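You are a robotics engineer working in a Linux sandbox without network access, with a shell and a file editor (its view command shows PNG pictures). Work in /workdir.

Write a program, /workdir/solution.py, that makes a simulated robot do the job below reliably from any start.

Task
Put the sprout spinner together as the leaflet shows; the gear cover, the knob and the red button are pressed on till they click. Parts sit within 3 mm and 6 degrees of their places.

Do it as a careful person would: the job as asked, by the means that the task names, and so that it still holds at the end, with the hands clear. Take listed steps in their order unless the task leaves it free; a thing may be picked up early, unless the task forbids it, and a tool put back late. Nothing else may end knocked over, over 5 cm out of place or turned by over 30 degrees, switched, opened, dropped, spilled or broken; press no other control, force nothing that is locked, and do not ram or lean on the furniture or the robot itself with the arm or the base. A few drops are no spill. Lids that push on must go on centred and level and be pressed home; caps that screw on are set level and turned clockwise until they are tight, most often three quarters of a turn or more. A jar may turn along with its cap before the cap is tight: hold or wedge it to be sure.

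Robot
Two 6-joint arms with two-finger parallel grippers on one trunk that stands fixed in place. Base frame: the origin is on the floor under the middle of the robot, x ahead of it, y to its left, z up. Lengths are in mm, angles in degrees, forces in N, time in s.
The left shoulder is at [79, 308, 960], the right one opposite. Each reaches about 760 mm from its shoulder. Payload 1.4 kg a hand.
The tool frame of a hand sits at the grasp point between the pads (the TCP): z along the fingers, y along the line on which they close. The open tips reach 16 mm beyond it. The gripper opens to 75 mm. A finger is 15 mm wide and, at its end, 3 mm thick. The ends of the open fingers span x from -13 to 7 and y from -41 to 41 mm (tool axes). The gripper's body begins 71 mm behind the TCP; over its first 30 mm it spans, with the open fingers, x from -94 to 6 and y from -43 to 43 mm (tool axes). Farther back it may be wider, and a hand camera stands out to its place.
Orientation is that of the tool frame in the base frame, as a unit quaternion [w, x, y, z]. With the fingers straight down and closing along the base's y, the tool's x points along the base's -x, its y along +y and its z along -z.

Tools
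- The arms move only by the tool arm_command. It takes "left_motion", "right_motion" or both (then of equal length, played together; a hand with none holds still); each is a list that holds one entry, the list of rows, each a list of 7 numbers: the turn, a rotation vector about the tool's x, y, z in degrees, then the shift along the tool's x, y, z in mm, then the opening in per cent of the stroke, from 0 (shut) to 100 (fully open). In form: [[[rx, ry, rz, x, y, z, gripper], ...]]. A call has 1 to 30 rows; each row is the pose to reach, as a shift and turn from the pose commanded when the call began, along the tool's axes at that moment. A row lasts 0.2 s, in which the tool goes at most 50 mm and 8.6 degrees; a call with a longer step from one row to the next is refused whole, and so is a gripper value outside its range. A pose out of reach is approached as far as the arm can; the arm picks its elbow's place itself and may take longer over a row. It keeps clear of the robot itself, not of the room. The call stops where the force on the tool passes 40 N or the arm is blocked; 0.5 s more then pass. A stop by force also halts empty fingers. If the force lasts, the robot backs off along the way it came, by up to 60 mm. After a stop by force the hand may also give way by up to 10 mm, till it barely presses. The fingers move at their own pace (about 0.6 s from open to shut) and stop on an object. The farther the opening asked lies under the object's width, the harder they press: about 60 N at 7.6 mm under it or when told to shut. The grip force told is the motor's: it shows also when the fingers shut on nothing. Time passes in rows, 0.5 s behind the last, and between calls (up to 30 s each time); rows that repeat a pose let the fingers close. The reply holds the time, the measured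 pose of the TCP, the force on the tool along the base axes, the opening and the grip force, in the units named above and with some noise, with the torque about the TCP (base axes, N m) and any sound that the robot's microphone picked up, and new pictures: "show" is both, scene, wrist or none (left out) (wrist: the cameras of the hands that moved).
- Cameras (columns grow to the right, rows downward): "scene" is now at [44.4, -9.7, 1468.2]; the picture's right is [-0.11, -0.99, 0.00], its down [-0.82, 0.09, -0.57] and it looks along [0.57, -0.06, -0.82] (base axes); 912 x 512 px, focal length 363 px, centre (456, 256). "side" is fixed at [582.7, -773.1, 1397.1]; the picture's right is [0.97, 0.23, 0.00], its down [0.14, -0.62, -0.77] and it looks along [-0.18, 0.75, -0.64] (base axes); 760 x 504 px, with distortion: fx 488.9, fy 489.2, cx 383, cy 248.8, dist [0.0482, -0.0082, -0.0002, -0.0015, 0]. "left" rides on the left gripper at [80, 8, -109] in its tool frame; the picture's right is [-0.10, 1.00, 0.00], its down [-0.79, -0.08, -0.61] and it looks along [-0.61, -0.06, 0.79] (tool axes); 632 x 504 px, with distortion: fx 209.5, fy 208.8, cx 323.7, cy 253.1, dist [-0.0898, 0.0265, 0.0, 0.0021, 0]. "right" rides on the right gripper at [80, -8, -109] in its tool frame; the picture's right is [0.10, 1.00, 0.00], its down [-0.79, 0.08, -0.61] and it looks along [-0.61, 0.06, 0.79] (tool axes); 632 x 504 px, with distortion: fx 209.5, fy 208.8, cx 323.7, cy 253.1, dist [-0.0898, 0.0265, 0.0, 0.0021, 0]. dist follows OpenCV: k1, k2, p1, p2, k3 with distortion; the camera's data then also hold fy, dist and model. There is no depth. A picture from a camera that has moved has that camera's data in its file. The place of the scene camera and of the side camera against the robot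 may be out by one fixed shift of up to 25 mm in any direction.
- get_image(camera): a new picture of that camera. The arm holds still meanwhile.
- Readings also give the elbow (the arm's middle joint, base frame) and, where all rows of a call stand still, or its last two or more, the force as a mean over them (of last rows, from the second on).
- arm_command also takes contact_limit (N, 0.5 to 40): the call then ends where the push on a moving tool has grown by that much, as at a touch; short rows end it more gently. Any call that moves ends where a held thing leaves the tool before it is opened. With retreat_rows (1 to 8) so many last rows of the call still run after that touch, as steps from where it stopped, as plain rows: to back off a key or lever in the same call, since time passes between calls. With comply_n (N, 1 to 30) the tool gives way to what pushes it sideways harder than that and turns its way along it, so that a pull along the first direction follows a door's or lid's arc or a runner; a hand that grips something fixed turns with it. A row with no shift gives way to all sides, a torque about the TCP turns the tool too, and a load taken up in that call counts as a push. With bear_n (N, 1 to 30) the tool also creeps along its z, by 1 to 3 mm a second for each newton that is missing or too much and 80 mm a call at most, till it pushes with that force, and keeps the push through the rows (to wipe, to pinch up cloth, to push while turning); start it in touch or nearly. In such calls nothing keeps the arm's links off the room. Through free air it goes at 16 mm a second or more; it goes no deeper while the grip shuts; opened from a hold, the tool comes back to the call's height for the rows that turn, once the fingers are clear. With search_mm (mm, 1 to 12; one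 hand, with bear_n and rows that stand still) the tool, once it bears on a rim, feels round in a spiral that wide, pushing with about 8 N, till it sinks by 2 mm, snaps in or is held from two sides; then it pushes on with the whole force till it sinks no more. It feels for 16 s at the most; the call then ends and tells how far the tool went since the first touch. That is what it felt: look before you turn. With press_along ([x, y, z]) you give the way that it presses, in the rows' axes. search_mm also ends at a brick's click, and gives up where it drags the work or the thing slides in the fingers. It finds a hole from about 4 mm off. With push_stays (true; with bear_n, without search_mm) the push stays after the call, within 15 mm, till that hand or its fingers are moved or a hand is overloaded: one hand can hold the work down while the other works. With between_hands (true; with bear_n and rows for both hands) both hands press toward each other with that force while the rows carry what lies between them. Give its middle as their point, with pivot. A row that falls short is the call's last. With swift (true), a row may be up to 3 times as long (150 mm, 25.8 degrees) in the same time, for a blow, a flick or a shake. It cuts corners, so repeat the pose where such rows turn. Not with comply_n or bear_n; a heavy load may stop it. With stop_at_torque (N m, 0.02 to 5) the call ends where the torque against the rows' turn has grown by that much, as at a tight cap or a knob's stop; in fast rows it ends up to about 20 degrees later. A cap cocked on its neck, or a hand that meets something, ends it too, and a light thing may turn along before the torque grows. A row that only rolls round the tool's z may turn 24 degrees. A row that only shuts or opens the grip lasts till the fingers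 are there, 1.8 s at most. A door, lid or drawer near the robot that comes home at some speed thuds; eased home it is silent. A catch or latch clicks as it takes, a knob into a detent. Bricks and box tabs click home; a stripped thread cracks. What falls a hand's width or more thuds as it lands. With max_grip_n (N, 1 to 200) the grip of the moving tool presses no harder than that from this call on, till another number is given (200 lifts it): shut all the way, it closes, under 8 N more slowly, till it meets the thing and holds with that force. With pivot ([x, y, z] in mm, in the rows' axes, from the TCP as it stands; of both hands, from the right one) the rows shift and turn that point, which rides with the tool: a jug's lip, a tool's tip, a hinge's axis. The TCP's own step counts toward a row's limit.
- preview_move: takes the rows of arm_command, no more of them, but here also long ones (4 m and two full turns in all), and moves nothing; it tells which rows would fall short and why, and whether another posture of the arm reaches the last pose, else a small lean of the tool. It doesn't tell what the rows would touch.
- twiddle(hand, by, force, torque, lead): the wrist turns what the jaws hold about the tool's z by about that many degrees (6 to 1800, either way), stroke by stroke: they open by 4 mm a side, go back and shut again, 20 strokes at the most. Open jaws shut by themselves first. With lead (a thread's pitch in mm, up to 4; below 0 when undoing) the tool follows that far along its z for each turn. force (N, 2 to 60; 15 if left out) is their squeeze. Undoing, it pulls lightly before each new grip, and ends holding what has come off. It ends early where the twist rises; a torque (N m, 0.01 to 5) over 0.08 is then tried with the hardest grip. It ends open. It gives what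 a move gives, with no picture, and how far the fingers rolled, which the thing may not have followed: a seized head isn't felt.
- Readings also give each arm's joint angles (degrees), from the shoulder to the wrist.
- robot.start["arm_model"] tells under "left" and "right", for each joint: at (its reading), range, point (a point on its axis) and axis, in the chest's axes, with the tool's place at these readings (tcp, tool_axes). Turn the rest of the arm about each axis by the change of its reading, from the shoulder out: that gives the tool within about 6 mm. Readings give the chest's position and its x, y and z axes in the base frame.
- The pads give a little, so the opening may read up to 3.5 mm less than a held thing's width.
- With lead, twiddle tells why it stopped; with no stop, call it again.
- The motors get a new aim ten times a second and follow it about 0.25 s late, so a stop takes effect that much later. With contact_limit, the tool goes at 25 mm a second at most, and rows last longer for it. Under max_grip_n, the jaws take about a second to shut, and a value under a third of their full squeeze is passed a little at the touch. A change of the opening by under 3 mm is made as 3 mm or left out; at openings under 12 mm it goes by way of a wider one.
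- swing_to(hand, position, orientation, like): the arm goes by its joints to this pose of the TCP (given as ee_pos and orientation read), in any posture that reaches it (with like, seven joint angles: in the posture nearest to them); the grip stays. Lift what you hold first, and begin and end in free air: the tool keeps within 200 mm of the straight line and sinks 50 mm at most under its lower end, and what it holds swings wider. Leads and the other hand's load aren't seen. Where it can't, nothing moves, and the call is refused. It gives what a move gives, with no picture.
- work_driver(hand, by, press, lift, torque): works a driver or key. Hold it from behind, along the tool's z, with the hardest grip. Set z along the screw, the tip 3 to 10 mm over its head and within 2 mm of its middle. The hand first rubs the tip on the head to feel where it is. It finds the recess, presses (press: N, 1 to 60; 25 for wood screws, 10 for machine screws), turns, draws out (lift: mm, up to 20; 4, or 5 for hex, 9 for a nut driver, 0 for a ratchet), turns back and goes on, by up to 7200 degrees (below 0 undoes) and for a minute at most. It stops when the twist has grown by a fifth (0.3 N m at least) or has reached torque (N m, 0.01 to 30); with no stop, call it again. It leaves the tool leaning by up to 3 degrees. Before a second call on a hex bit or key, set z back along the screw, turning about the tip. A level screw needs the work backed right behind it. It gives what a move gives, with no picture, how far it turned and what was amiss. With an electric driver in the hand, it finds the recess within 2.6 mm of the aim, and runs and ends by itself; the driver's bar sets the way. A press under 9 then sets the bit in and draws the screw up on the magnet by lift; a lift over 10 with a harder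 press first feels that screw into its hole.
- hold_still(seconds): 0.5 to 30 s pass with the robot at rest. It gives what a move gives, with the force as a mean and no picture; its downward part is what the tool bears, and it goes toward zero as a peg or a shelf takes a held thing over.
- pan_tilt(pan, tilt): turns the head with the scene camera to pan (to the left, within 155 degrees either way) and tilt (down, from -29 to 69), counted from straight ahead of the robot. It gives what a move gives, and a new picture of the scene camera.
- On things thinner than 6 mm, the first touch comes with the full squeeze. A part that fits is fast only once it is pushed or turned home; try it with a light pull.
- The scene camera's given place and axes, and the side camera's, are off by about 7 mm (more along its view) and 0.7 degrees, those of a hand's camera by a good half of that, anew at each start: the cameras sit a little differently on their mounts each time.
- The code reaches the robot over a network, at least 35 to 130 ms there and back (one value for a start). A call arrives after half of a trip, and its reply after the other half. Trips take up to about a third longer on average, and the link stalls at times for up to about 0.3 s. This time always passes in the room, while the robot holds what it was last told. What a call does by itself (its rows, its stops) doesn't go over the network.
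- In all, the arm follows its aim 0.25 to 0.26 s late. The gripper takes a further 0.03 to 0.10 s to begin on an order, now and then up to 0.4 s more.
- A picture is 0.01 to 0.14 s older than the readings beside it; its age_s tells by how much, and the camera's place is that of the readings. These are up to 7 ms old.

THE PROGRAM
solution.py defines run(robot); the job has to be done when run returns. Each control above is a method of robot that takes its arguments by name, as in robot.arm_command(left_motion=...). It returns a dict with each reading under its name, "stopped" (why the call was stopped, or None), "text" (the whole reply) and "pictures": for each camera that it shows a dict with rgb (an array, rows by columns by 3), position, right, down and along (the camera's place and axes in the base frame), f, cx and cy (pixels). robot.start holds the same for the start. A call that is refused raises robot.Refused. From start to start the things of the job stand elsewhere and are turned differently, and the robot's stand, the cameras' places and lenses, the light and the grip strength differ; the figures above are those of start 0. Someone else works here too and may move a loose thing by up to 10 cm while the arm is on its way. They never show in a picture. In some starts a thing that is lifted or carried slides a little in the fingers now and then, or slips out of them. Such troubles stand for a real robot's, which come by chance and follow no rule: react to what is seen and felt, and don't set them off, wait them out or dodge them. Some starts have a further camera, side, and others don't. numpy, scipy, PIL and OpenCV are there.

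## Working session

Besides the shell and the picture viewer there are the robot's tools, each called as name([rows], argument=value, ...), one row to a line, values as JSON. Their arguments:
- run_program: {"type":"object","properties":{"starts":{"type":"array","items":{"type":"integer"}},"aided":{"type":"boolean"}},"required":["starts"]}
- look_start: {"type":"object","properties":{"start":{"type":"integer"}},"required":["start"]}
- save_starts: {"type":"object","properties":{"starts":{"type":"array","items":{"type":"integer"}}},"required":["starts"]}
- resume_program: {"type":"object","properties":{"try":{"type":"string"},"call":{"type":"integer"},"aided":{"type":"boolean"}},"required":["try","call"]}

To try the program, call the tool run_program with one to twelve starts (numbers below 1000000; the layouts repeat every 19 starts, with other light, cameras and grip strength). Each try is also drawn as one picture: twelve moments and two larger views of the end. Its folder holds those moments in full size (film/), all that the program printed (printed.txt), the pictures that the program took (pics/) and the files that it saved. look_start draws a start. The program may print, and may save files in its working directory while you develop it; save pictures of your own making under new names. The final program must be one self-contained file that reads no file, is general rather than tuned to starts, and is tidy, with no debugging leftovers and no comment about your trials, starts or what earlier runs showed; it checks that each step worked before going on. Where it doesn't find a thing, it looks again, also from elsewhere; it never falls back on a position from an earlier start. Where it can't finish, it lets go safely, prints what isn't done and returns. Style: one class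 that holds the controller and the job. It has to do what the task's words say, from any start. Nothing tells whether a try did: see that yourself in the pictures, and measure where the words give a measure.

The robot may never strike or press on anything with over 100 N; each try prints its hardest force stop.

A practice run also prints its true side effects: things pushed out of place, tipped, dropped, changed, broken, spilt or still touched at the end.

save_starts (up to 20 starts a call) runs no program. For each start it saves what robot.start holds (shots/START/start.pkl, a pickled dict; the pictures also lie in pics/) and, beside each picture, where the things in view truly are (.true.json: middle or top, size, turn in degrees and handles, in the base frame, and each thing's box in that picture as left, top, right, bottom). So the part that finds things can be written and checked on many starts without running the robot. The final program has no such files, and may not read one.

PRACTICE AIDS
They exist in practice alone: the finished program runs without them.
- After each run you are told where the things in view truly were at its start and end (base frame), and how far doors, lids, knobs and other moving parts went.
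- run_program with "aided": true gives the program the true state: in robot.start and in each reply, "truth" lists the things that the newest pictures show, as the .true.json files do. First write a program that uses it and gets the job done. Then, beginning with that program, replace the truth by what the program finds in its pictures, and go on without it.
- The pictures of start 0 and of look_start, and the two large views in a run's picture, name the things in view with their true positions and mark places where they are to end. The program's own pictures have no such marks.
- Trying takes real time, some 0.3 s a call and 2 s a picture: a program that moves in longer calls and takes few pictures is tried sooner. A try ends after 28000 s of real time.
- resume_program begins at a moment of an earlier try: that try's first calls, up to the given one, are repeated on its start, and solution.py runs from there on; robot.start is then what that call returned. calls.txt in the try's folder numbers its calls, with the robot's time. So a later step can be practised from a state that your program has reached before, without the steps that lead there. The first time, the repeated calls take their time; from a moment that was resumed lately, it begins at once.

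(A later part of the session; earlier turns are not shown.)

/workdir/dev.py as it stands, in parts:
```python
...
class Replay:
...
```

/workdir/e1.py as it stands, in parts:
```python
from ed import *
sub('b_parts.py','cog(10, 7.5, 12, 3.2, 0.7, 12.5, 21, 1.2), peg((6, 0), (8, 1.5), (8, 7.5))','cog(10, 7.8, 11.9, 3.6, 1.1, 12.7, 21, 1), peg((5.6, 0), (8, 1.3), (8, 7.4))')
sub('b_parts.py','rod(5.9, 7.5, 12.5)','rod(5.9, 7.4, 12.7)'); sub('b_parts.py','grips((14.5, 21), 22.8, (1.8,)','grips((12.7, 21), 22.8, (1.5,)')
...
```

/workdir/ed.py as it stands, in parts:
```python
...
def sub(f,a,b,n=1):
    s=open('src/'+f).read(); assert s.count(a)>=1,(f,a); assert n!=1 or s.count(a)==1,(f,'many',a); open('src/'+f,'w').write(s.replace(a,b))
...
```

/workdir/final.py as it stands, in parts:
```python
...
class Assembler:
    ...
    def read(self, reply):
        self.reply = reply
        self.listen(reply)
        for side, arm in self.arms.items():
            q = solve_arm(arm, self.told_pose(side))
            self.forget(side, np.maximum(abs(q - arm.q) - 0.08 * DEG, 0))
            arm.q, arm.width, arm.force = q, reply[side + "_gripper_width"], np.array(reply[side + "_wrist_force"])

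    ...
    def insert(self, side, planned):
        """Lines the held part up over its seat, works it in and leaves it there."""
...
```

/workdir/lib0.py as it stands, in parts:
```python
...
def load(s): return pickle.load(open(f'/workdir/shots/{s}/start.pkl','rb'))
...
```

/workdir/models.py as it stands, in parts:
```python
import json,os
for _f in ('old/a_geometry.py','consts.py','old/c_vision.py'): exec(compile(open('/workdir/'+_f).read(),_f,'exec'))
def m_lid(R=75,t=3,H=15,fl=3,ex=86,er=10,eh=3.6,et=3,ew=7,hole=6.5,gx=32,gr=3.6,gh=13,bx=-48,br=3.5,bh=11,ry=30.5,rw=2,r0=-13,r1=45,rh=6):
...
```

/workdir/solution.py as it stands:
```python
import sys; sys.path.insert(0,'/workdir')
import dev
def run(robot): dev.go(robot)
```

```bash
cd /workdir && cat > unused.py <<'E'
import ast,re
src=open('final.py').read(); t=ast.parse(src)
names=[n.name for n in ast.walk(t) if isinstance(n,(ast.FunctionDef,ast.ClassDef))]+[a.asname or a.name for n in t.body if isinstance(n,(ast.Import,ast.ImportFrom)) for a in n.names]
names+=[x.id for n in t.body if isinstance(n,ast.Assign) for tg in n.targets for x in ast.walk(tg) if isinstance(x,ast.Name)]
print('unused:',[n for n in names if len(re.findall(r'\b%s\b'%n,src))<2])
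for f in ast.walk(t):
    if isinstance(f,ast.FunctionDef):
        st={x.id for x in ast.walk(f) if isinstance(x,ast.Name) and isinstance(x.ctx,ast.Store)}|{a.arg for a in f.args.args}; ld={x.id for x in ast.walk(f) if isinstance(x,ast.Name) and isinstance(x.ctx,ast.Load)}
        u=st-ld-{'_','self'}
        if u: print(f.name,u)
print([i+1 for i,l in enumerate(src.splitlines()) if len(l)>132]); print(re.findall(r'open\(|truth|pickle|start\d',src))
E
python unused.py; cp solution.py devwrap.py; cp final.py solution.py; cat > smoke2.sh <<'E'
mkdir -p /tmp/smoke; cd /tmp/smoke; python - <<'E2'
import sys,runpy; sys.path.insert(0,'/workdir'); import dev
try: runpy.run_path('/workdir/solution.py')['run'](dev.Replay('/workdir/runs/022_start67'))
except dev.End as e: print('ended',e)
E2
E
bash smoke2.sh; for s in 76 77 78 79 80 83 84 88 90 92 93 94; do echo -n "$s:$((s%19)) "; done
```

```text
unused: ['__init__']
[345, 665, 1501]
[]
ended 18 swing_to
76:0 77:1 78:2 79:3 80:4 83:7 84:8 88:12 90:14 92:16 93:17 94:18 
```

```bash
cd /workdir && sed -n '345p;665p;1501p' final.py; awk 'length>125' final.py | wc -l; awk 'length>120' final.py | wc -l
```

```text
            grips((12.7, 21), 22.8, (0.9,), range(18, 180, 36)) + grips((12.7, 21), 23.8, (0.9,), range(0, 180, 36), cost=2), (11, 16),
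    _, labels, stats, middles = cv2.connectedComponentsWithStats(cv2.morphologyEx(joined, cv2.MORPH_OPEN, np.ones((2, 2), np.uint8)))
        costs = [[self.reach_cost(side, bowls[..., None, :, :] @ pose(rz(spin)) @ tools).min(-1) for side in sides] for spin in (0, 180)]
33
56
```

```bash
cd /workdir && python - <<'E'
from ed import *
sub('b_parts.py','''range(0, 180, 36), cost=2), (11, 16),
            ''','''range(0, 180, 36), cost=2),
            (11, 16), ''')
sub('c_vision.py','''    _, labels, stats, middles = cv2.connectedComponentsWithStats(cv2.morphologyEx(joined, cv2.MORPH_OPEN, np.ones((2, 2), np.uint8)))
''','''    solid = cv2.morphologyEx(joined, cv2.MORPH_OPEN, np.ones((2, 2), np.uint8))
    _, labels, stats, middles = cv2.connectedComponentsWithStats(solid)
''')
sub('h_planning.py','''.min(-1) for side in sides] for spin in (0, 180)]''','''.min(-1) for side in sides]
                 for spin in (0, 180)]''')
E
python build.py; python unused.py; cp final.py solution.py; bash smoke2.sh; rm -rf src_023; cp -r src src_023; cp final.py final_023.py
```

```text
2048 lines; longest 132
unused: ['__init__']
[]
[]
ended 18 swing_to
```

run_program(starts=[76,77,78,79,80,83,84,88,90,92,93,94])

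```text
start 76: the program ran to its end; ended at 1140 s after 432 calls; force stops 0; side effects: none; picture: runs/023_start76/film.png
truly, at the start (base frame, mm): spinner bowl middle [589.0, -30.0, 799.0], turned 6.0 degrees; spinner basket middle [644.0, 160.0, 783.0], turned -90.0 degrees; drive plate middle [564.0, 300.0, 765.0], turned -90.0 degrees; spinner lid middle [620.0, -340.0, 763.0], turned 81.0 degrees; small gear middle [445.0, -163.0, 766.0], turned 157.0 degrees; large gear middle [479.0, -242.0, 771.0], turned -70.0 degrees; spinner crank middle [451.0, -334.0, 767.0], turned 52.0 degrees; gear cover middle [451.0, 188.0, 763.0], turned 103.0 degrees; crank knob middle [471.0, -428.0, 769.0], turned -27.0 degrees; brake button middle [470.0, 308.0, 763.0], turned -70.0 degrees; door lever middle [289.0, 622.0, 1021.0], turned to -0.0 degrees (shut 0.0, open 40.0); door middle [0.0, 622.0, 999.0], turned to 0.0 degrees (shut 0.0, open 100.0); spinner board middle [574.0, -30.0, 755.0], turned -90.0 degrees
truly, at the end (base frame, mm): spinner bowl middle [481.0, 3.0, 799.0], turned 75.0 degrees; spinner basket middle [481.0, 3.0, 790.0], turned -33.0 degrees; drive plate middle [481.0, 3.0, 820.0], turned 179.0 degrees; spinner lid middle [481.0, 3.0, 839.0], turned 75.0 degrees; small gear middle [481.0, 3.0, 833.0], turned -99.0 degrees; large gear middle [489.0, 34.0, 851.0], turned -106.0 degrees; spinner crank middle [484.0, 13.0, 866.0], turned -106.0 degrees; gear cover middle [487.0, 24.0, 844.0], turned 75.0 degrees; crank knob middle [477.0, -11.0, 876.0], turned -42.0 degrees; brake button middle [469.0, -43.0, 844.0], turned 19.0 degrees; door lever middle [289.0, 622.0, 1021.0], turned to -0.0 degrees (shut 0.0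, open 40.0)
truly, parts that move: door lever turns from 0 (shut) to 40 (open) degrees: -0 at the start, -0 to -0 on the way, -0 at the end; door turns from 0 (shut) to 100 (open) degrees: 0 at the start, 0 to 0 on the way, 0 at the end

start 77: the program ran to its end; ended at 1070 s after 409 calls; force stops 0; side effects: none; picture: runs/023_start77/film.png
truly, at the start (base frame, mm): spinner bowl middle [574.0, -30.0, 799.0], turned -90.0 degrees; spinner basket middle [583.0, 173.0, 783.0], turned 1.0 degrees; drive plate middle [429.0, 355.0, 765.0], turned -107.0 degrees; spinner lid middle [579.0, -265.0, 763.0], turned -90.0 degrees; small gear middle [442.0, -35.0, 766.0], turned -40.0 degrees; large gear middle [400.0, -333.0, 771.0], turned -61.0 degrees; spinner crank middle [534.0, -413.0, 767.0], turned -67.0 degrees; gear cover middle [426.0, 113.0, 763.0], turned 47.0 degrees; crank knob middle [474.0, -407.0, 769.0], turned 152.0 degrees; brake button middle [532.0, 266.0, 763.0], turned 12.0 degrees; door lever middle [239.0, 622.0, 1021.0], turned to -0.0 degrees (shut 0.0, open 40.0); door middle [-50.0, 622.0, 999.0], turned to 0.0 degrees (shut 0.0, open 100.0); spinner board middle [524.0, -30.0, 755.0], turned -90.0 degrees
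truly, at the end (base frame, mm): spinner bowl middle [446.0, -34.0, 799.0], turned -75.0 degrees; spinner basket middle [447.0, -35.0, 790.0], turned -97.0 degrees; drive plate middle [447.0, -34.0, 820.0], turned -152.0 degrees; spinner lid middle [446.0, -34.0, 839.0], turned -75.0 degrees; small gear middle [446.0, -34.0, 834.0], turned 33.0 degrees; large gear middle [454.0, -65.0, 851.0], turned 18.0 degrees; spinner crank middle [447.0, -44.0, 866.0], turned 108.0 degrees; gear cover middle [451.0, -55.0, 844.0], turned -76.0 degrees; crank knob middle [440.0, -21.0, 876.0], turned -118.0 degrees; brake button middle [434.0, 11.0, 844.0], turned 162.0 degrees; door lever middle [239.0, 622.0, 1021.0], turned to -0.0 degrees (shut 0.0, open 40.0); checked napkin middle [570.0, -542.0, 761.0], its own corners [[577.0, -497.0, 741.0], [467.0, -520.0, 742.0], [595.0, -550.0, 780.0], [659.0, -596.0, 741.0]], 27% lying open
truly, parts that move: door lever turns from 0 (shut) to 40 (open) degrees: -0 at the start, -0 to -0 on the way, -0 at the end; door turns from 0 (shut) to 100 (open) degrees: 0 at the start, 0 to 0 on the way, 0 at the end

start 78: the program ran to its end; ended at 1188 s after 452 calls; force stops 0; side effects: none; picture: runs/023_start78/film.png
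truly, at the start (base frame, mm): spinner bowl middle [524.0, -30.0, 799.0], turned -90.0 degrees; spinner basket middle [544.0, 160.0, 783.0], turned -90.0 degrees; drive plate middle [525.0, 348.0, 765.0], turned -128.0 degrees; spinner lid middle [529.0, -265.0, 763.0], turned -90.0 degrees; small gear middle [358.0, 123.0, 766.0], turned -57.0 degrees; large gear middle [403.0, -244.0, 771.0], turned -14.0 degrees; spinner crank middle [354.0, -347.0, 767.0], turned 171.0 degrees; gear cover middle [388.0, -27.0, 763.0], turned 9.0 degrees; crank knob middle [480.0, -407.0, 769.0], turned 13.0 degrees; brake button middle [390.0, 300.0, 763.0], turned -23.0 degrees; door lever middle [189.0, 622.0, 1021.0], turned to -0.0 degrees (shut 0.0, open 40.0); spinner board middle [474.0, -30.0, 755.0], turned -90.0 degrees; door middle [-100.0, 622.0, 999.0], turned to 0.0 degrees (shut 0.0, open 100.0)
truly, at the end (base frame, mm): spinner bowl middle [394.0, -47.0, 799.0], turned -70.0 degrees; spinner basket middle [394.0, -47.0, 790.0], turned -119.0 degrees; drive plate middle [394.0, -46.0, 820.0], turned 105.0 degrees; spinner lid middle [394.0, -47.0, 839.0], turned -70.0 degrees; small gear middle [394.0, -46.0, 833.0], turned 113.0 degrees; large gear middle [404.0, -77.0, 851.0], turned 22.0 degrees; spinner crank middle [397.0, -57.0, 866.0], turned 112.0 degrees; gear cover middle [401.0, -67.0, 844.0], turned -70.0 degrees; crank knob middle [387.0, -34.0, 876.0], turned 158.0 degrees; brake button middle [378.0, -2.0, 844.0], turned 81.0 degrees; door lever middle [189.0, 622.0, 1021.0], turned to -0.0 degrees (shut 0.0, open 40.0); checked napkin middle [520.0, -542.0, 761.0], its own corners [[527.0, -497.0, 741.0], [417.0, -520.0, 742.0], [545.0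, -550.0, 780.0], [609.0, -596.0, 741.0]], 27% lying open
truly, parts that move: door lever turns from 0 (shut) to 40 (open) degrees: -0 at the start, -0 to -0 on the way, -0 at the end; door turns from 0 (shut) to 100 (open) degrees: 0 at the start, 0 to 0 on the way, 0 at the end
the small gear is no longer where it was
the small gear is not in the hand as it should be

start 79: the program ran to its end; ended at 1093 s after 408 calls; force stops 0; side effects: none; picture: runs/023_start79/film.png
truly, at the start (base frame, mm): spinner bowl middle [574.0, 20.0, 799.0], turned -90.0 degrees; spinner basket middle [594.0, 210.0, 783.0], turned -90.0 degrees; drive plate middle [531.0, 382.0, 765.0], turned -70.0 degrees; spinner lid middle [579.0, -215.0, 763.0], turned -90.0 degrees; small gear middle [441.0, 79.0, 766.0], turned -60.0 degrees; large gear middle [421.0, -431.0, 755.0], turned -74.0 degrees; spinner crank middle [417.0, -294.0, 767.0], turned 87.0 degrees; gear cover middle [421.0, -34.0, 763.0], turned -15.0 degrees; crank knob middle [434.0, -194.0, 769.0], turned 169.0 degrees; brake button middle [401.0, 389.0, 763.0], turned 8.0 degrees; spinner board middle [524.0, 20.0, 755.0], turned -90.0 degrees
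truly, at the end (base frame, mm): spinner bowl middle [444.0, -11.0, 799.0], turned -105.0 degrees; spinner basket middle [443.0, -11.0, 790.0], turned 45.0 degrees; drive plate middle [444.0, -11.0, 820.0], turned 76.0 degrees; spinner lid middle [444.0, -11.0, 839.0], turned -104.0 degrees; small gear middle [444.0, -11.0, 833.0], turned -14.0 degrees; large gear middle [436.0, -42.0, 851.0], turned 165.0 degrees; spinner crank middle [442.0, -21.0, 866.0], turned 75.0 degrees; gear cover middle [438.0, -32.0, 844.0], turned -104.0 degrees; crank knob middle [448.0, 3.0, 876.0], turned -145.0 degrees; brake button middle [455.0, 35.0, 844.0], turned 9.0 degrees; door lever middle [239.0, 672.0, 1021.0], turned to -0.0 degrees (shut 0.0, open 40.0); checked napkin middle [563.0, -501.0, 759.0], its own corners [[556.0, -439.0, 748.0], [455.0, -482.0, 743.0], [586.0, -498.0, 774.0], [662.0, -545.0, 741.0]], 26% lying open
truly, parts that move: door lever turns from 0 (shut) to 40 (open) degrees: -0 at the start, -0 to -0 on the way, -0 at the end

start 80: the program ran to its end; ended at 1198 s after 451 calls; force stops 0; side effects: none; picture: runs/023_start80/film.png
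truly, at the start (base frame, mm): spinner bowl middle [598.0, -35.0, 799.0], turned -24.0 degrees; spinner basket middle [651.0, 200.0, 783.0], turned -82.0 degrees; drive plate middle [562.0, 367.0, 765.0], turned 3.0 degrees; spinner lid middle [629.0, -265.0, 763.0], turned -90.0 degrees; small gear middle [449.0, 38.0, 766.0], turned 133.0 degrees; large gear middle [454.0, -276.0, 771.0], turned -62.0 degrees; spinner crank middle [444.0, -429.0, 767.0], turned 175.0 degrees; gear cover middle [497.0, 137.0, 763.0], turned -164.0 degrees; crank knob middle [555.0, -396.0, 769.0], turned 20.0 degrees; brake button middle [498.0, 261.0, 763.0], turned 8.0 degrees; door lever middle [289.0, 622.0, 1021.0], turned to -0.0 degrees (shut 0.0, open 40.0); door middle [0.0, 622.0, 999.0], turned to 0.0 degrees (shut 0.0, open 100.0); spinner board middle [574.0, -30.0, 755.0], turned -90.0 degrees
truly, at the end (base frame, mm): spinner bowl middle [494.0, 14.0, 799.0], turned -43.0 degrees; spinner basket middle [495.0, 14.0, 790.0], turned -162.0 degrees; drive plate middle [495.0, 14.0, 820.0], turned -31.0 degrees; spinner lid middle [494.0, 14.0, 839.0], turned -42.0 degrees; small gear middle [495.0, 14.0, 833.0], turned -114.0 degrees; large gear middle [518.0, -8.0, 851.0], turned -129.0 degrees; spinner crank middle [501.0, 7.0, 866.0], turned 140.0 degrees; gear cover middle [510.0, 0.0, 844.0], turned -42.0 degrees; crank knob middle [482.0, 22.0, 876.0], turned 25.0 degrees; brake button middle [459.0, 46.0, 844.0], turned 11.0 degrees; door lever middle [289.0, 622.0, 1021.0], turned to -0.0 degrees (shut 0.0, open 40.0)
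truly, parts that move: door lever turns from 0 (shut) to 40 (open) degrees: -0 at the start, -0 to -0 on the way, -0 at the end; door turns from 0 (shut) to 100 (open) degrees: 0 at the start, 0 to 0 on the way, 0 at the end

start 83: the program ran to its end; ended at 1084 s after 421 calls; force stops 0; side effects: none; picture: runs/023_start83/film.png
truly, at the start (base frame, mm): spinner bowl middle [574.0, 20.0, 799.0], turned -90.0 degrees; spinner basket middle [570.0, 208.0, 783.0], turned -6.0 degrees; drive plate middle [478.0, 383.0, 765.0], turned 23.0 degrees; spinner lid middle [579.0, -215.0, 763.0], turned -90.0 degrees; small gear middle [376.0, -219.0, 766.0], turned 60.0 degrees; large gear middle [439.0, -180.0, 771.0], turned -90.0 degrees; spinner crank middle [464.0, -256.0, 767.0], turned 60.0 degrees; gear cover middle [414.0, 8.0, 763.0], turned 12.0 degrees; crank knob middle [479.0, -319.0, 769.0], turned 94.0 degrees; brake button middle [604.0, 385.0, 763.0], turned 179.0 degrees; door lever middle [239.0, 672.0, 1021.0], turned to -0.0 degrees (shut 0.0, open 40.0); spinner board middle [524.0, 20.0, 755.0], turned -90.0 degrees; door middle [-50.0, 672.0, 999.0], turned to 0.0 degrees (shut 0.0, open 100.0); checked napkin middle [570.0, -492.0, 761.0], its own corners [[577.0, -447.0, 741.0], [467.0, -470.0, 742.0], [595.0, -500.0, 780.0], [659.0, -546.0, 741.0]], 27% lying open
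truly, at the end (base frame, mm): spinner bowl middle [446.0, -7.0, 799.0], turned -105.0 degrees; spinner basket middle [446.0, -7.0, 790.0], turned -62.0 degrees; drive plate middle [447.0, -7.0, 820.0], turned -104.0 degrees; spinner lid middle [446.0, -6.0, 839.0], turned -105.0 degrees; small gear middle [446.0, -6.0, 833.0], turned -14.0 degrees; large gear middle [438.0, -37.0, 851.0], turned -16.0 degrees; spinner crank middle [444.0, -16.0, 866.0], turned 73.0 degrees; gear cover middle [440.0, -27.0, 844.0], turned -104.0 degrees; crank knob middle [452.0, 7.0, 876.0], turned 117.0 degrees; brake button middle [458.0, 39.0, 844.0], turned 104.0 degrees; door lever middle [239.0, 672.0, 1021.0], turned to -0.0 degrees (shut 0.0, open 40.0); checked napkin middle [570.0, -492.0, 761.0], its own corners [[577.0, -447.0, 741.0], [467.0, -470.0, 742.0], [595.0, -500.0, 780.0], [659.0, -546.0, 741.0]], 27% lying open
truly, parts that move: door lever turns from 0 (shut) to 40 (open) degrees: -0 at the start, -0 to -0 on the way, -0 at the end; door turns from 0 (shut) to 100 (open) degrees: 0 at the start, 0 to 0 on the way, 0 at the end
the right arm was stopped: stopped in row 8 (right hand): the held thing left the tool; the commanded pose is now the measured one

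start 84: the program ran to its end; ended at 811 s after 268 calls; force stops 0; side effects: spinner bowl on the floor; pinion on the floor; picture: runs/023_start84/film.png
truly, at the start (base frame, mm): spinner bowl middle [624.0, 20.0, 799.0], turned -90.0 degrees; spinner basket middle [644.0, 210.0, 783.0], turned -90.0 degrees; drive plate middle [517.0, 399.0, 765.0], turned -132.0 degrees; spinner lid middle [627.0, -236.0, 763.0], turned 179.0 degrees; small gear middle [478.0, -51.0, 766.0], turned -109.0 degrees; large gear middle [446.0, -389.0, 767.0], turned 111.0 degrees; spinner crank middle [489.0, -271.0, 767.0], turned -90.0 degrees; gear cover middle [483.0, 120.0, 763.0], turned 110.0 degrees; crank knob middle [564.0, -342.0, 769.0], turned -113.0 degrees; brake button middle [678.0, 335.0, 763.0], turned -136.0 degrees; door lever middle [289.0, 672.0, 1021.0], turned to -0.0 degrees (shut 0.0, open 40.0); door middle [0.0, 672.0, 999.0], turned to 0.0 degrees (shut 0.0, open 100.0); spinner board middle [574.0, 20.0, 755.0], turned -90.0 degrees
truly, at the end (base frame, mm): spinner bowl middle [330.0, 40.0, 43.0], turned 111.0 degrees; spinner basket middle [644.0, 210.0, 783.0], turned -90.0 degrees; drive plate middle [517.0, 399.0, 765.0], turned -132.0 degrees; spinner lid middle [627.0, -236.0, 763.0], turned 179.0 degrees; small gear middle [464.0, -122.0, 8.0], turned 60.0 degrees; large gear middle [446.0, -390.0, 766.0], turned 110.0 degrees; spinner crank middle [489.0, -271.0, 767.0], turned -90.0 degrees; gear cover middle [476.0, 211.0, 763.0], turned -150.0 degrees; crank knob middle [564.0, -342.0, 769.0], turned -113.0 degrees; brake button middle [678.0, 335.0, 763.0], turned -136.0 degrees; door lever middle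 [289.0, 672.0, 1021.0], turned to -0.0 degrees (shut 0.0, open 40.0); checked napkin middle [620.0, -492.0, 761.0], its own corners [[627.0, -447.0, 741.0], [517.0, -470.0, 742.0], [645.0, -500.0, 780.0], [709.0, -546.0, 741.0]], 27% lying open
truly, parts that move: door lever turns from 0 (shut) to 40 (open) degrees: -0 at the start, -0 to -0 on the way, -0 at the end; door turns from 0 (shut) to 100 (open) degrees: 0 at the start, 0 to 0 on the way, 0 at the end
the small gear is not in the hand as it should be
the bowl is not to be seen
the bowl is not to be seen
the bowl is not to be seen
the right hand has met something
the bowl is not to be seen
the bowl is not to be seen
the bowl is not to be seen
the bowl is not to be seen
the bowl is not to be seen
not done: the basket is not on its seat
not done: the plate is not on its seat
not done: the lid is not on its seat
not done: the small gear is not on its seat
not done: the large gear is not on its seat
not done: the gear cover is not on its seat
not done: the crank is not on its seat
not done: the knob is not on its seat
not done: the button is not on its seat

start 88: the program ran to its end; ended at 21 s after 6 calls; force stops 0; side effects: none; picture: runs/023_start88/film.png
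truly, at the start (base frame, mm): spinner bowl middle [549.0, -76.0, 799.0], turned 19.0 degrees; spinner basket middle [594.0, 110.0, 783.0], turned -90.0 degrees; drive plate middle [474.0, 341.0, 761.0], turned 146.0 degrees; spinner lid middle [579.0, -315.0, 763.0], turned -90.0 degrees; small gear middle [391.0, -205.0, 766.0], turned 78.0 degrees; large gear middle [439.0, -280.0, 771.0], turned -90.0 degrees; spinner crank middle [528.0, -470.0, 767.0], turned 65.0 degrees; gear cover middle [406.0, 91.0, 763.0], turned -17.0 degrees; crank knob middle [447.0, -513.0, 753.0], turned 2.0 degrees; brake button middle [612.0, 205.0, 763.0], turned -121.0 degrees; door lever middle [239.0, 572.0, 1021.0], turned to -0.0 degrees (shut 0.0, open 40.0); door middle [-50.0, 572.0, 999.0], turned to 0.0 degrees (shut 0.0, open 100.0); checked napkin middle [570.0, -592.0, 761.0], its own corners [[577.0, -547.0, 741.0], [467.0, -570.0, 742.0], [595.0, -600.0, 780.0], [659.0, -646.0, 741.0]], 27% lying open
truly, at the end (base frame, mm): spinner bowl middle [549.0, -76.0, 799.0], turned 19.0 degrees; spinner basket middle [594.0, 110.0, 783.0], turned -90.0 degrees; drive plate middle [474.0, 341.0, 761.0], turned 146.0 degrees; spinner lid middle [579.0, -315.0, 763.0], turned -90.0 degrees; small gear middle [391.0, -205.0, 766.0], turned 78.0 degrees; large gear middle [439.0, -280.0, 771.0], turned -90.0 degrees; spinner crank middle [528.0, -470.0, 767.0], turned 65.0 degrees; gear cover middle [406.0, 91.0, 763.0], turned -17.0 degrees; crank knob middle [447.0, -513.0, 753.0], turned 2.0 degrees; brake button middle [612.0, 205.0, 763.0], turned -121.0 degrees; door lever middle [239.0, 572.0, 1021.0], turned to -0.0 degrees (shut 0.0, open 40.0); checked napkin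 middle [570.0, -592.0, 761.0], its own corners [[577.0, -547.0, 741.0], [467.0, -570.0, 742.0], [595.0, -600.0, 780.0], [659.0, -646.0, 741.0]], 27% lying open
truly, parts that move: door lever turns from 0 (shut) to 40 (open) degrees: -0 at the start, -0 to -0 on the way, -0 at the end; door turns from 0 (shut) to 100 (open) degrees: 0 at the start, 0 to 0 on the way, 0 at the end
no free way for the right hand
no free way for the right hand
no free way for the right hand
no free way for the right hand
no free way for the right hand
no free way for the right hand
not done: the basket is not on its seat
not done: the plate is not on its seat
not done: the lid is not on its seat
not done: the small gear is not on its seat
not done: the large gear is not on its seat
not done: the gear cover is not on its seat
not done: the crank is not on its seat
not done: the knob is not on its seat
not done: the button is not on its seat

start 90: the program ran to its end; ended at 1109 s after 425 calls; force stops 0; side effects: none; picture: runs/023_start90/film.png
truly, at the start (base frame, mm): spinner bowl middle [521.0, 64.0, 799.0], turned -90.0 degrees; spinner basket middle [542.0, 254.0, 783.0], turned -90.0 degrees; drive plate middle [394.0, 424.0, 765.0], turned -7.0 degrees; spinner lid middle [525.0, -171.0, 763.0], turned -90.0 degrees; small gear middle [333.0, -186.0, 766.0], turned 136.0 degrees; large gear middle [512.0, -322.0, 771.0], turned 87.0 degrees; spinner crank middle [417.0, -214.0, 767.0], turned -96.0 degrees; gear cover middle [378.0, 221.0, 763.0], turned -50.0 degrees; crank knob middle [425.0, -291.0, 769.0], turned 3.0 degrees; brake button middle [557.0, 344.0, 763.0], turned -47.0 degrees; spinner board middle [471.0, 64.0, 755.0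], turned -90.0 degrees; checked napkin middle [520.0, -442.0, 761.0], its own corners [[527.0, -397.0, 741.0], [417.0, -420.0, 742.0], [545.0, -450.0, 780.0], [609.0, -496.0, 741.0]], 27% lying open
truly, at the end (base frame, mm): spinner bowl middle [439.0, 6.0, 799.0], turned -90.0 degrees; spinner basket middle [440.0, 5.0, 790.0], turned -167.0 degrees; drive plate middle [440.0, 5.0, 820.0], turned -179.0 degrees; spinner lid middle [439.0, 6.0, 839.0], turned -90.0 degrees; small gear middle [439.0, 5.0, 833.0], turned 91.0 degrees; large gear middle [439.0, -27.0, 851.0], turned 90.0 degrees; spinner crank middle [439.0, -5.0, 866.0], turned 90.0 degrees; gear cover middle [439.0, -16.0, 844.0], turned -90.0 degrees; crank knob middle [438.0, 19.0, 876.0], turned 28.0 degrees; brake button middle [439.0, 53.0, 844.0], turned 112.0 degrees; checked napkin middle [520.0, -442.0, 761.0], its own corners [[527.0, -397.0, 741.0], [417.0, -420.0, 742.0], [545.0, -450.0, 780.0], [609.0, -496.0, 741.0]], 27% lying open; door lever middle [189.0, 722.0, 1021.0], turned to -0.0 degrees (shut 0.0, open 40.0)
truly, parts that move: door lever turns from 0 (shut) to 40 (open) degrees: -0 at the start, -0 to -0 on the way, -0 at the end
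the right arm was stopped: stopped in row 7 (right hand): the held thing left the tool; the commanded pose is now the measured one

start 92: the program ran to its end; ended at 1040 s after 389 calls; force stops 0; side effects: none; picture: runs/023_start92/film.png
truly, at the start (base frame, mm): spinner bowl middle [524.0, -30.0, 799.0], turned -90.0 degrees; spinner basket middle [544.0, 160.0, 783.0], turned -90.0 degrees; drive plate middle [473.0, 376.0, 764.0], turned 138.0 degrees; spinner lid middle [527.0, -317.0, 763.0], turned 87.0 degrees; small gear middle [574.0, -169.0, 766.0], turned 81.0 degrees; large gear middle [377.0, -419.0, 771.0], turned -61.0 degrees; spinner crank middle [417.0, -325.0, 767.0], turned -96.0 degrees; gear cover middle [354.0, 48.0, 763.0], turned -151.0 degrees; crank knob middle [373.0, -286.0, 769.0], turned 82.0 degrees; brake button middle [450.0, 257.0, 763.0], turned 22.0 degrees; spinner board middle [474.0, -30.0, 755.0], turned -90.0 degrees; checked napkin middle [520.0, -542.0, 761.0], its own corners [[527.0, -497.0, 741.0], [417.0, -520.0, 742.0], [545.0, -550.0, 780.0], [609.0, -596.0, 741.0]], 27% lying open
truly, at the end (base frame, mm): spinner bowl middle [396.0, -50.0, 799.0], turned -74.0 degrees; spinner basket middle [396.0, -50.0, 790.0], turned -146.0 degrees; drive plate middle [395.0, -49.0, 820.0], turned 16.0 degrees; spinner lid middle [395.0, -49.0, 839.0], turned -74.0 degrees; small gear middle [395.0, -49.0, 834.0], turned 9.0 degrees; large gear middle [404.0, -80.0, 851.0], turned 103.0 degrees; spinner crank middle [399.0, -59.0, 866.0], turned 104.0 degrees; gear cover middle [401.0, -70.0, 844.0], turned -74.0 degrees; crank knob middle [393.0, -35.0, 876.0], turned 113.0 degrees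; brake button middle [383.0, -4.0, 844.0], turned -18.0 degrees; checked napkin middle [520.0, -542.0, 761.0], its own corners [[527.0, -497.0, 741.0], [417.0, -520.0, 742.0], [545.0, -550.0, 780.0], [609.0, -596.0, 741.0]], 27% lying open
truly, parts that move: door lever turns from 0 (shut) to 40 (open) degrees: -0 at the start, -0 to -0 on the way, -0 at the end

start 93: the program ran to its end; ended at 1167 s after 446 calls; force stops 0; side effects: none; picture: runs/023_start93/film.png
truly, at the start (base frame, mm): spinner bowl middle [624.0, 20.0, 799.0], turned -90.0 degrees; spinner basket middle [644.0, 210.0, 783.0], turned -90.0 degrees; drive plate middle [494.0, 429.0, 763.0], turned -178.0 degrees; spinner lid middle [629.0, -215.0, 763.0], turned -90.0 degrees; small gear middle [484.0, -78.0, 766.0], turned 155.0 degrees; large gear middle [484.0, -230.0, 771.0], turned 9.0 degrees; spinner crank middle [516.0, -411.0, 749.0], turned -11.0 degrees; gear cover middle [474.0, 128.0, 763.0], turned -145.0 degrees; crank knob middle [521.0, -314.0, 769.0], turned 9.0 degrees; brake button middle [658.0, 378.0, 763.0], turned -22.0 degrees; door lever middle [289.0, 672.0, 1021.0], turned to -0.0 degrees (shut 0.0, open 40.0); door middle [0.0, 672.0, 999.0], turned to 0.0 degrees (shut 0.0, open 100.0); checked napkin middle [620.0, -492.0, 761.0], its own corners [[627.0, -447.0, 741.0], [517.0, -470.0, 742.0], [645.0, -500.0, 780.0], [709.0, -546.0, 741.0]], 27% lying open
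truly, at the end (base frame, mm): spinner bowl middle [481.0, 1.0, 799.0], turned -75.0 degrees; spinner basket middle [482.0, 0.0, 790.0], turned -156.0 degrees; drive plate middle [482.0, 1.0, 820.0], turned 131.0 degrees; spinner lid middle [482.0, 1.0, 839.0], turned -75.0 degrees; small gear middle [482.0, 1.0, 833.0], turned 131.0 degrees; large gear middle [490.0, -30.0, 851.0], turned 14.0 degrees; spinner crank middle [485.0, -9.0, 866.0], turned 104.0 degrees; gear cover middle [487.0, -21.0, 844.0], turned -74.0 degrees; crank knob middle [479.0, 15.0, 876.0], turned 85.0 degrees; brake button middle [469.0, 46.0, 844.0], turned -67.0 degrees; door lever middle [289.0, 672.0, 1021.0], turned to -0.0 degrees (shut 0.0, open 40.0); checked napkin middle [625.0, -485.0, 758.0], its own corners [[637.0, -447.0, 741.0], [519.0, -460.0, 742.0], [648.0, -499.0, 777.0], [709.0, -546.0, 741.0]], 29% lying open
truly, parts that move: door lever turns from 0 (shut) to 40 (open) degrees: -0 at the start, -0 to -0 on the way, -0 at the end; door turns from 0 (shut) to 100 (open) degrees: 0 at the start, 0 to 0 on the way, 0 at the end
the crank is no longer where it was

start 94: the program ran to its end; ended at 1004 s after 377 calls; force stops 0; side effects: none; picture: runs/023_start94/film.png
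truly, at the start (base frame, mm): spinner bowl middle [526.0, 49.0, 799.0], turned -90.0 degrees; spinner basket middle [545.0, 240.0, 783.0], turned -90.0 degrees; drive plate middle [447.0, 443.0, 765.0], turned 10.0 degrees; spinner lid middle [532.0, -186.0, 763.0], turned -90.0 degrees; small gear middle [329.0, 172.0, 766.0], turned -21.0 degrees; large gear middle [363.0, -192.0, 771.0], turned 179.0 degrees; spinner crank middle [502.0, -321.0, 767.0], turned 177.0 degrees; gear cover middle [379.0, 258.0, 763.0], turned 19.0 degrees; crank knob middle [389.0, -367.0, 751.0], turned -177.0 degrees; brake button middle [452.0, 336.0, 763.0], turned 97.0 degrees; spinner board middle [476.0, 49.0, 755.0], turned -90.0 degrees; checked napkin middle [520.0, -442.0, 761.0], its own corners [[527.0, -397.0, 741.0], [417.0, -420.0, 742.0], [545.0, -450.0, 780.0], [609.0, -496.0, 741.0]], 27% lying open; spinner leaflet middle [742.0, 93.0, 873.0], turned -90.0 degrees
truly, at the end (base frame, mm): spinner bowl middle [444.0, -6.0, 799.0], turned -119.0 degrees; spinner basket middle [445.0, -6.0, 790.0], turned -133.0 degrees; drive plate middle [445.0, -6.0, 820.0], turned 132.0 degrees; spinner lid middle [444.0, -6.0, 839.0], turned 61.0 degrees; small gear middle [444.0, -6.0, 833.0], turned 39.0 degrees; large gear middle [460.0, 22.0, 851.0], turned 154.0 degrees; spinner crank middle [450.0, 2.0, 866.0], turned -116.0 degrees; gear cover middle [455.0, 13.0, 844.0], turned 62.0 degrees; crank knob middle [439.0, -20.0, 876.0], turned -84.0 degrees; brake button middle [422.0, -47.0, 844.0], turned -113.0 degrees; checked napkin middle [520.0, -442.0, 761.0], its own corners [[527.0, -397.0, 741.0], [417.0, -420.0, 742.0], [545.0, -450.0, 780.0], [609.0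, -496.0, 741.0]], 27% lying open; door lever middle [189.0, 722.0, 1021.0], turned to -0.0 degrees (shut 0.0, open 40.0)
truly, parts that move: door lever turns from 0 (shut) to 40 (open) degrees: -0 at the start, -0 to -0 on the way, -0 at the end
```

```bash
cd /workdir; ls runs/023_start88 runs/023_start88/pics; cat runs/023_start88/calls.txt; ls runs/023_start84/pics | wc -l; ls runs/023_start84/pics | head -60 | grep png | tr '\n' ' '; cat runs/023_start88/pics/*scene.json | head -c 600
```

```text
runs/023_start88:
calls.txt
film
film.png
pics
printed.txt
solution.py

runs/023_start88/pics:
000_left.json
000_left.png
000_right.json
000_right.png
000_scene.json
000_scene.png
000_side.json
000_side.png
001_left.json
001_left.png
003_left.json
003_left.png
004_left.json
004_left.png
005_left.json
005_left.png
006_left.json
006_left.png
008_left.json
008_left.png
1 13.4 s arm_command
2 15.0 s arm_command
3 16.5 s arm_command
4 18.1 s arm_command
5 19.6 s arm_command
6 21.2 s arm_command
322
000_left.png 000_right.png 000_scene.png 000_side.png 001_left.png 003_left.png 004_right.png 006_right.png 007_scene.png 008_left.png 010_left.png 011_left.png 015_right.png 016_right.png 018_right.png 021_left.png 022_left.png 024_left.png 026_left.png 027_left.png 030_left.png 035_left.png 037_left.png 038_left.png 039_left.png 053_right.png 055_right.png 057_right.png 066_right.png 075_right.png {"position": [43.1, -5.1, 1466.5], "right": [-0.0578, -0.9983, 0.0], "down": [-0.8299, 0.048, -0.5559], "along": [0.555, -0.0321, -0.8313], "f": 363.6, "cx": 456.0, "cy": 256.0, "age_s": 0.054}
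```

View /workdir/runs/023_start84/film.png

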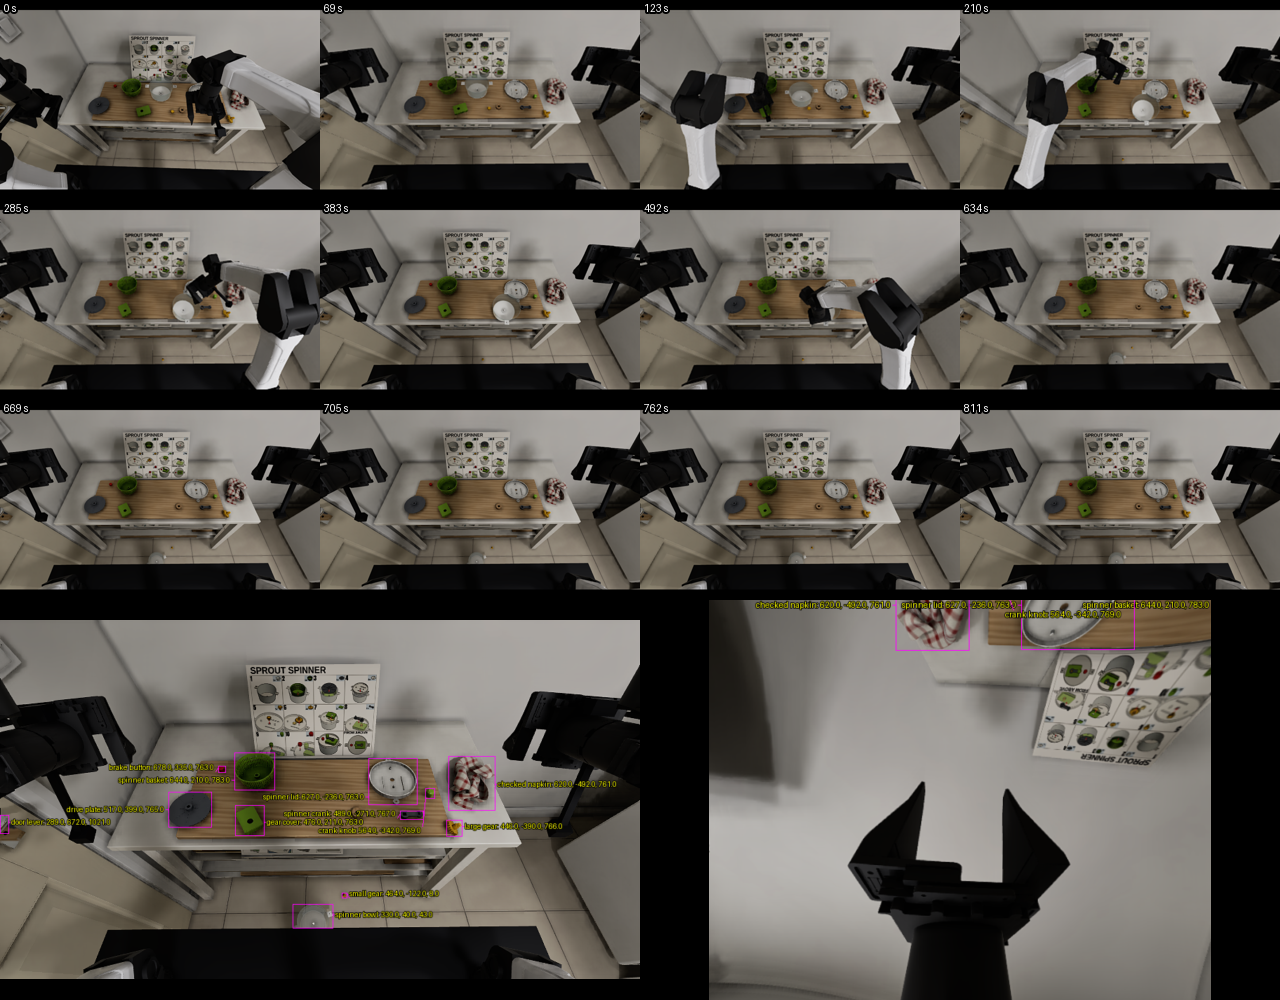

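```bash
cd /workdir && cat runs/023_start88/pics/000_right.json | cut -c1-200; echo; cat runs/023_start88/pics/000_left.json | cut -c1-100; echo; ls runs/023_start84/pics | grep png | sed -n '18,62p' | tr '\n' ' '; python - <<'E'
import glob,json,numpy as np
P=[]
for f in glob.glob('runs/0*_start*/pics/000_right.json')+glob.glob('runs/0*_start*/pics/000_left.json')+glob.glob('shots/*/pics/000_right.json'):
    P.append(json.load(open(f))['position'])
P=np.array(P); P[:,1]=abs(P[:,1]); print(len(P),P.min(0),P.max(0))
E
```

```text
{"position": [119.5, -526.6, 1103.0], "right": [-0.0949, 0.9954, -0.0161], "down": [0.7859, 0.0849, 0.6125], "along": [0.611, 0.0455, -0.7903], "f": 209.5, "cx": 323.7, "cy": 253.1, "fy": 208.8, "dist

{"position": [221.0, 396.4, 1099.5], "right": [0.0966, 0.9953, 0.0086], "down": [0.7937, -0.0822, 0.

024_left.png 026_left.png 027_left.png 030_left.png 035_left.png 037_left.png 038_left.png 039_left.png 053_right.png 055_right.png 057_right.png 066_right.png 075_right.png 076_right.png 077_right.png 078_right.png 087_left.png 088_left.png 091_scene.png 092_right.png 093_right.png 096_scene.png 097_right.png 098_right.png 101_left.png 103_right.png 104_right.png 106_right.png 107_right.png 108_right.png 111_scene.png 112_left.png 114_right.png 115_right.png 117_right.png 118_right.png 119_right.png 122_scene.png 123_right.png 124_right.png 126_scene.png 127_right.png 128_right.png 130_left.png 133_right.png 211 [ 119.5   68.2 1098.9] [ 254.4  526.6 1142.1]
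```

```bash
cd /workdir && cat > mont.py <<'E'
"mont.py RUN START file.. [w=420 c=4]: montage of a run's own pictures"
import sys,cv2,numpy as np
a=sys.argv; o=dict(x.split('=') for x in a[3:] if '=' in x); w=int(o.get('w',420)); c=int(o.get('c',4)); ims=[]
for n in [x for x in a[3:] if '=' not in x]:
    im=cv2.imread(f'runs/{a[1]}_start{a[2]}/pics/{n}.png')
    im=im[120:400,280:631] if 'scene' in n else im[::-1,::-1]
    im=cv2.resize(im,(w,int(w*.8)),interpolation=cv2.INTER_AREA); cv2.putText(im,n,(3,14),0,.5,(0,255,255),1); ims.append(im)
ims+=[ims[0]*0]*(-len(ims)%c); cv2.imwrite('v/a.png',np.vstack([np.hstack(ims[i:i+c]) for i in range(0,len(ims),c)]))
E
python mont.py 023 84 053_right 055_right 057_right 066_right 075_right 076_right 077_right 078_right 087_left 091_scene 092_right 093_right w=400; ls runs/023_start84/film; sed -n '38,92p' runs/023_start84/calls.txt | awk '{printf "%s:%s%s ",$1,$2,substr($4,1,1)}'
```

```text
00_0s.png
01_69s.png
02_123s.png
03_210s.png
04_285s.png
05_383s.png
06_492s.png
07_634s.png
08_669s.png
09_705s.png
10_762s.png
11_811s.png
38:134.1a 39:137.5a 40:140.6a 41:144.4a 42:147.1a 43:149.5a 44:151.9a 45:154.3a 46:156.7a 47:159.1a 48:159.2g 49:161.7a 50:164.1a 51:166.6a 52:168.9a 53:171.2a 54:173.2a 55:177.8a 56:180.3a 57:182.0a 58:187.5a 59:190.6a 60:192.4a 61:194.4a 62:195.8a 63:198.2a 64:202.2a 65:206.9a 66:209.9a 67:215.6a 68:215.8g 69:220.2a 70:223.9a 71:228.4a 72:228.6g 73:232.7a 74:236.3a 75:240.9a 76:244.3a 77:247.8a 78:251.4a 79:255.1a 80:258.3a 81:261.4a 82:265.0a 83:270.0a 84:270.1g 85:273.6a 86:277.2a 87:281.0a 88:284.7a 89:288.0a 90:291.1a 91:294.7a 92:299.7a 
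```

View /workdir/v/a.png

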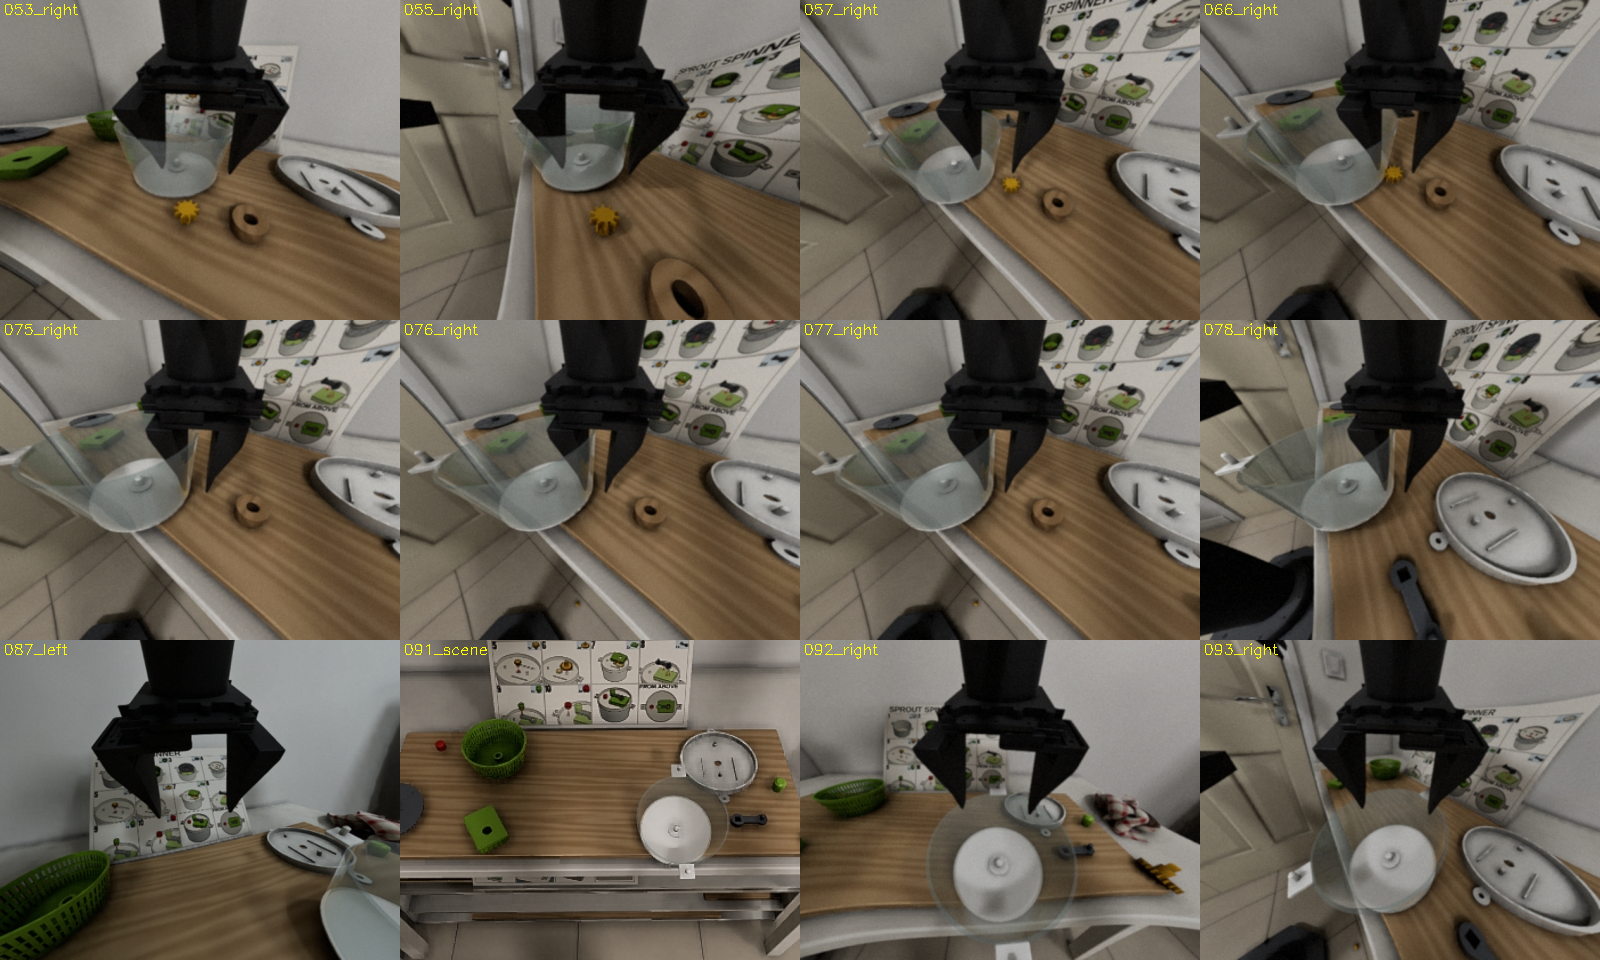

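```bash
cd /workdir && cat ev.py; for r in 019 021 022; do python ev.py $r; done 2>&1 | cut -c1-170 | head -60; python mont.py 023 84 016_right 018_right 021_left 022_left 037_left 038_left 039_left 053_right w=400
```

```text
"jumps of things that no hand holds"
from dev import *
import glob
INV={v:k for k,v in NAMES.items()}
for folder in sorted(sum([glob.glob(f'runs/{r}_start*') for r in sys.argv[1:]],[])):
    f=open(folder+'/calls.pkl','rb'); k=-1; last={}; out=[]; fit={}; held={}
    for l in open(folder+'/log.txt'):
        w=l.split()
        if len(w)>2 and w[1]=='FIT': fit[int(w[0])]=' '.join(w[2:])
    hands=[]
    while True:
        try: c,kw,o=pickle.load(f); k+=1
        except EOFError: break
        if 'left_ee_pos' in o: hands.append((k,[(np.array(o[s+'_ee_pos']),o[s+'_gripper_force']) for s in SIDES]))
        for t in o.get('truth') or []:
            if t['name'] not in INV or t['name']=='spinner board': continue
            p=np.r_[t['centre'],t['yaw'],t['tilt']]
            if t['name'] in last:
                k0,q=last[t['name']]
                gripped=any(g>8 and min(norm(h-p[:3]),norm(h-q[:3]))<110 for kk,hs in hands if kk>=k0-1 for h,g in hs)
                if norm(p[:3]-q[:3])>12 and not gripped: out.append('%s@%d(%s) d%s y%.0f t%.0f'%(INV[t['name']],k,([v for n,v in fit.items() if n<=k] or ['-'])[-1],(p-q)[:3].astype(int).tolist(),wrap(p[3]-q[3]),p[4]))
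            last[t['name']]=k,p
    print(folder[5:],'; '.join(out)[:330])
019_start13 bowl@14(-) d[-59, 51, 0] y2 t0; bowl@70(-) d[142, -4, -330] y-82 t11; plate@70(-) d[-6, 17, 0] y-1 t0; gear cover@70(-) d[-20, -30, 0] y0 t0; bowl@107(-) d[-4
019_start16 gear cover@232(gear cover) d[45, -58, 0] y1 t0
019_start20 bowl@238(gear cover) d[-15, -19, 0] y34 t0; basket@238(gear cover) d[-15, -18, 0] y33 t0; plate@238(gear cover) d[-14, -18, 0] y33 t0; lid@238(gear cover) d[-
019_start22 bowl@14(-) d[-16, -50, 0] y1 t0; button@514(gear cover) d[18, 59, -16] y-66 t180
019_start23 
019_start25 small gear@176(small gear) d[77, -23, 0] y5 t0
019_start28 
019_start31 
019_start36 bowl@141(lid) d[-78, -57, -729] y9 t81; basket@141(lid) d[-42, -212, -763] y20 t0; plate@141(lid) d[-214, -36, -791] y-101 t152
019_start37 gear cover@228(gear cover) d[53, -51, 0] y-3 t0; gear cover@229(gear cover) d[17, -16, 0] y-1 t0
019_start38 gear cover@326(gear cover) d[68, 3, 0] y20 t0; gear cover@327(gear cover) d[27, -26, 0] y-3 t0; gear cover@329(gear cover) d[44, 19, 0] y-8 t0; gear cover@330
019_start46 gear cover@92(basket) d[-21, -2, 0] y0 t0
021_start24 
021_start26 bowl@57(-) d[93, -23, 0] y0 t0
021_start29 
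021_start30 
021_start32 
021_start33 
021_start34 
021_start40 
021_start44 bowl@222(small gear) d[-17, 13, -1] y-9 t44; basket@222(small gear) d[-13, 11, -2] y-29 t49; plate@222(small gear) d[-30, 18, 3] y-3 t49; lid@222(small gear) 
021_start55 
021_start56 
021_start65 plate@125(plate) d[34, -72, 0] y-1 t0
022_start57 gear cover@222(gear cover) d[61, -48, 0] y1 t0
022_start60 knob@314(knob) d[-4, -57, 0] y2 t0
022_start62 
022_start63 
022_start66 
022_start67 
022_start68 
022_start69 large gear@115(lid) d[-13, 0, 0] y-1 t0; bowl@120(lid) d[-26, -39, 0] y-33 t11; basket@120(lid) d[-26, -39, -1] y-32 t11; plate@120(lid) d[-28, -41, 0] y-34 t
022_start70 
022_start72 
022_start74 crank@394(crank) d[19, -35, -27] y66 t167
022_start75 
```

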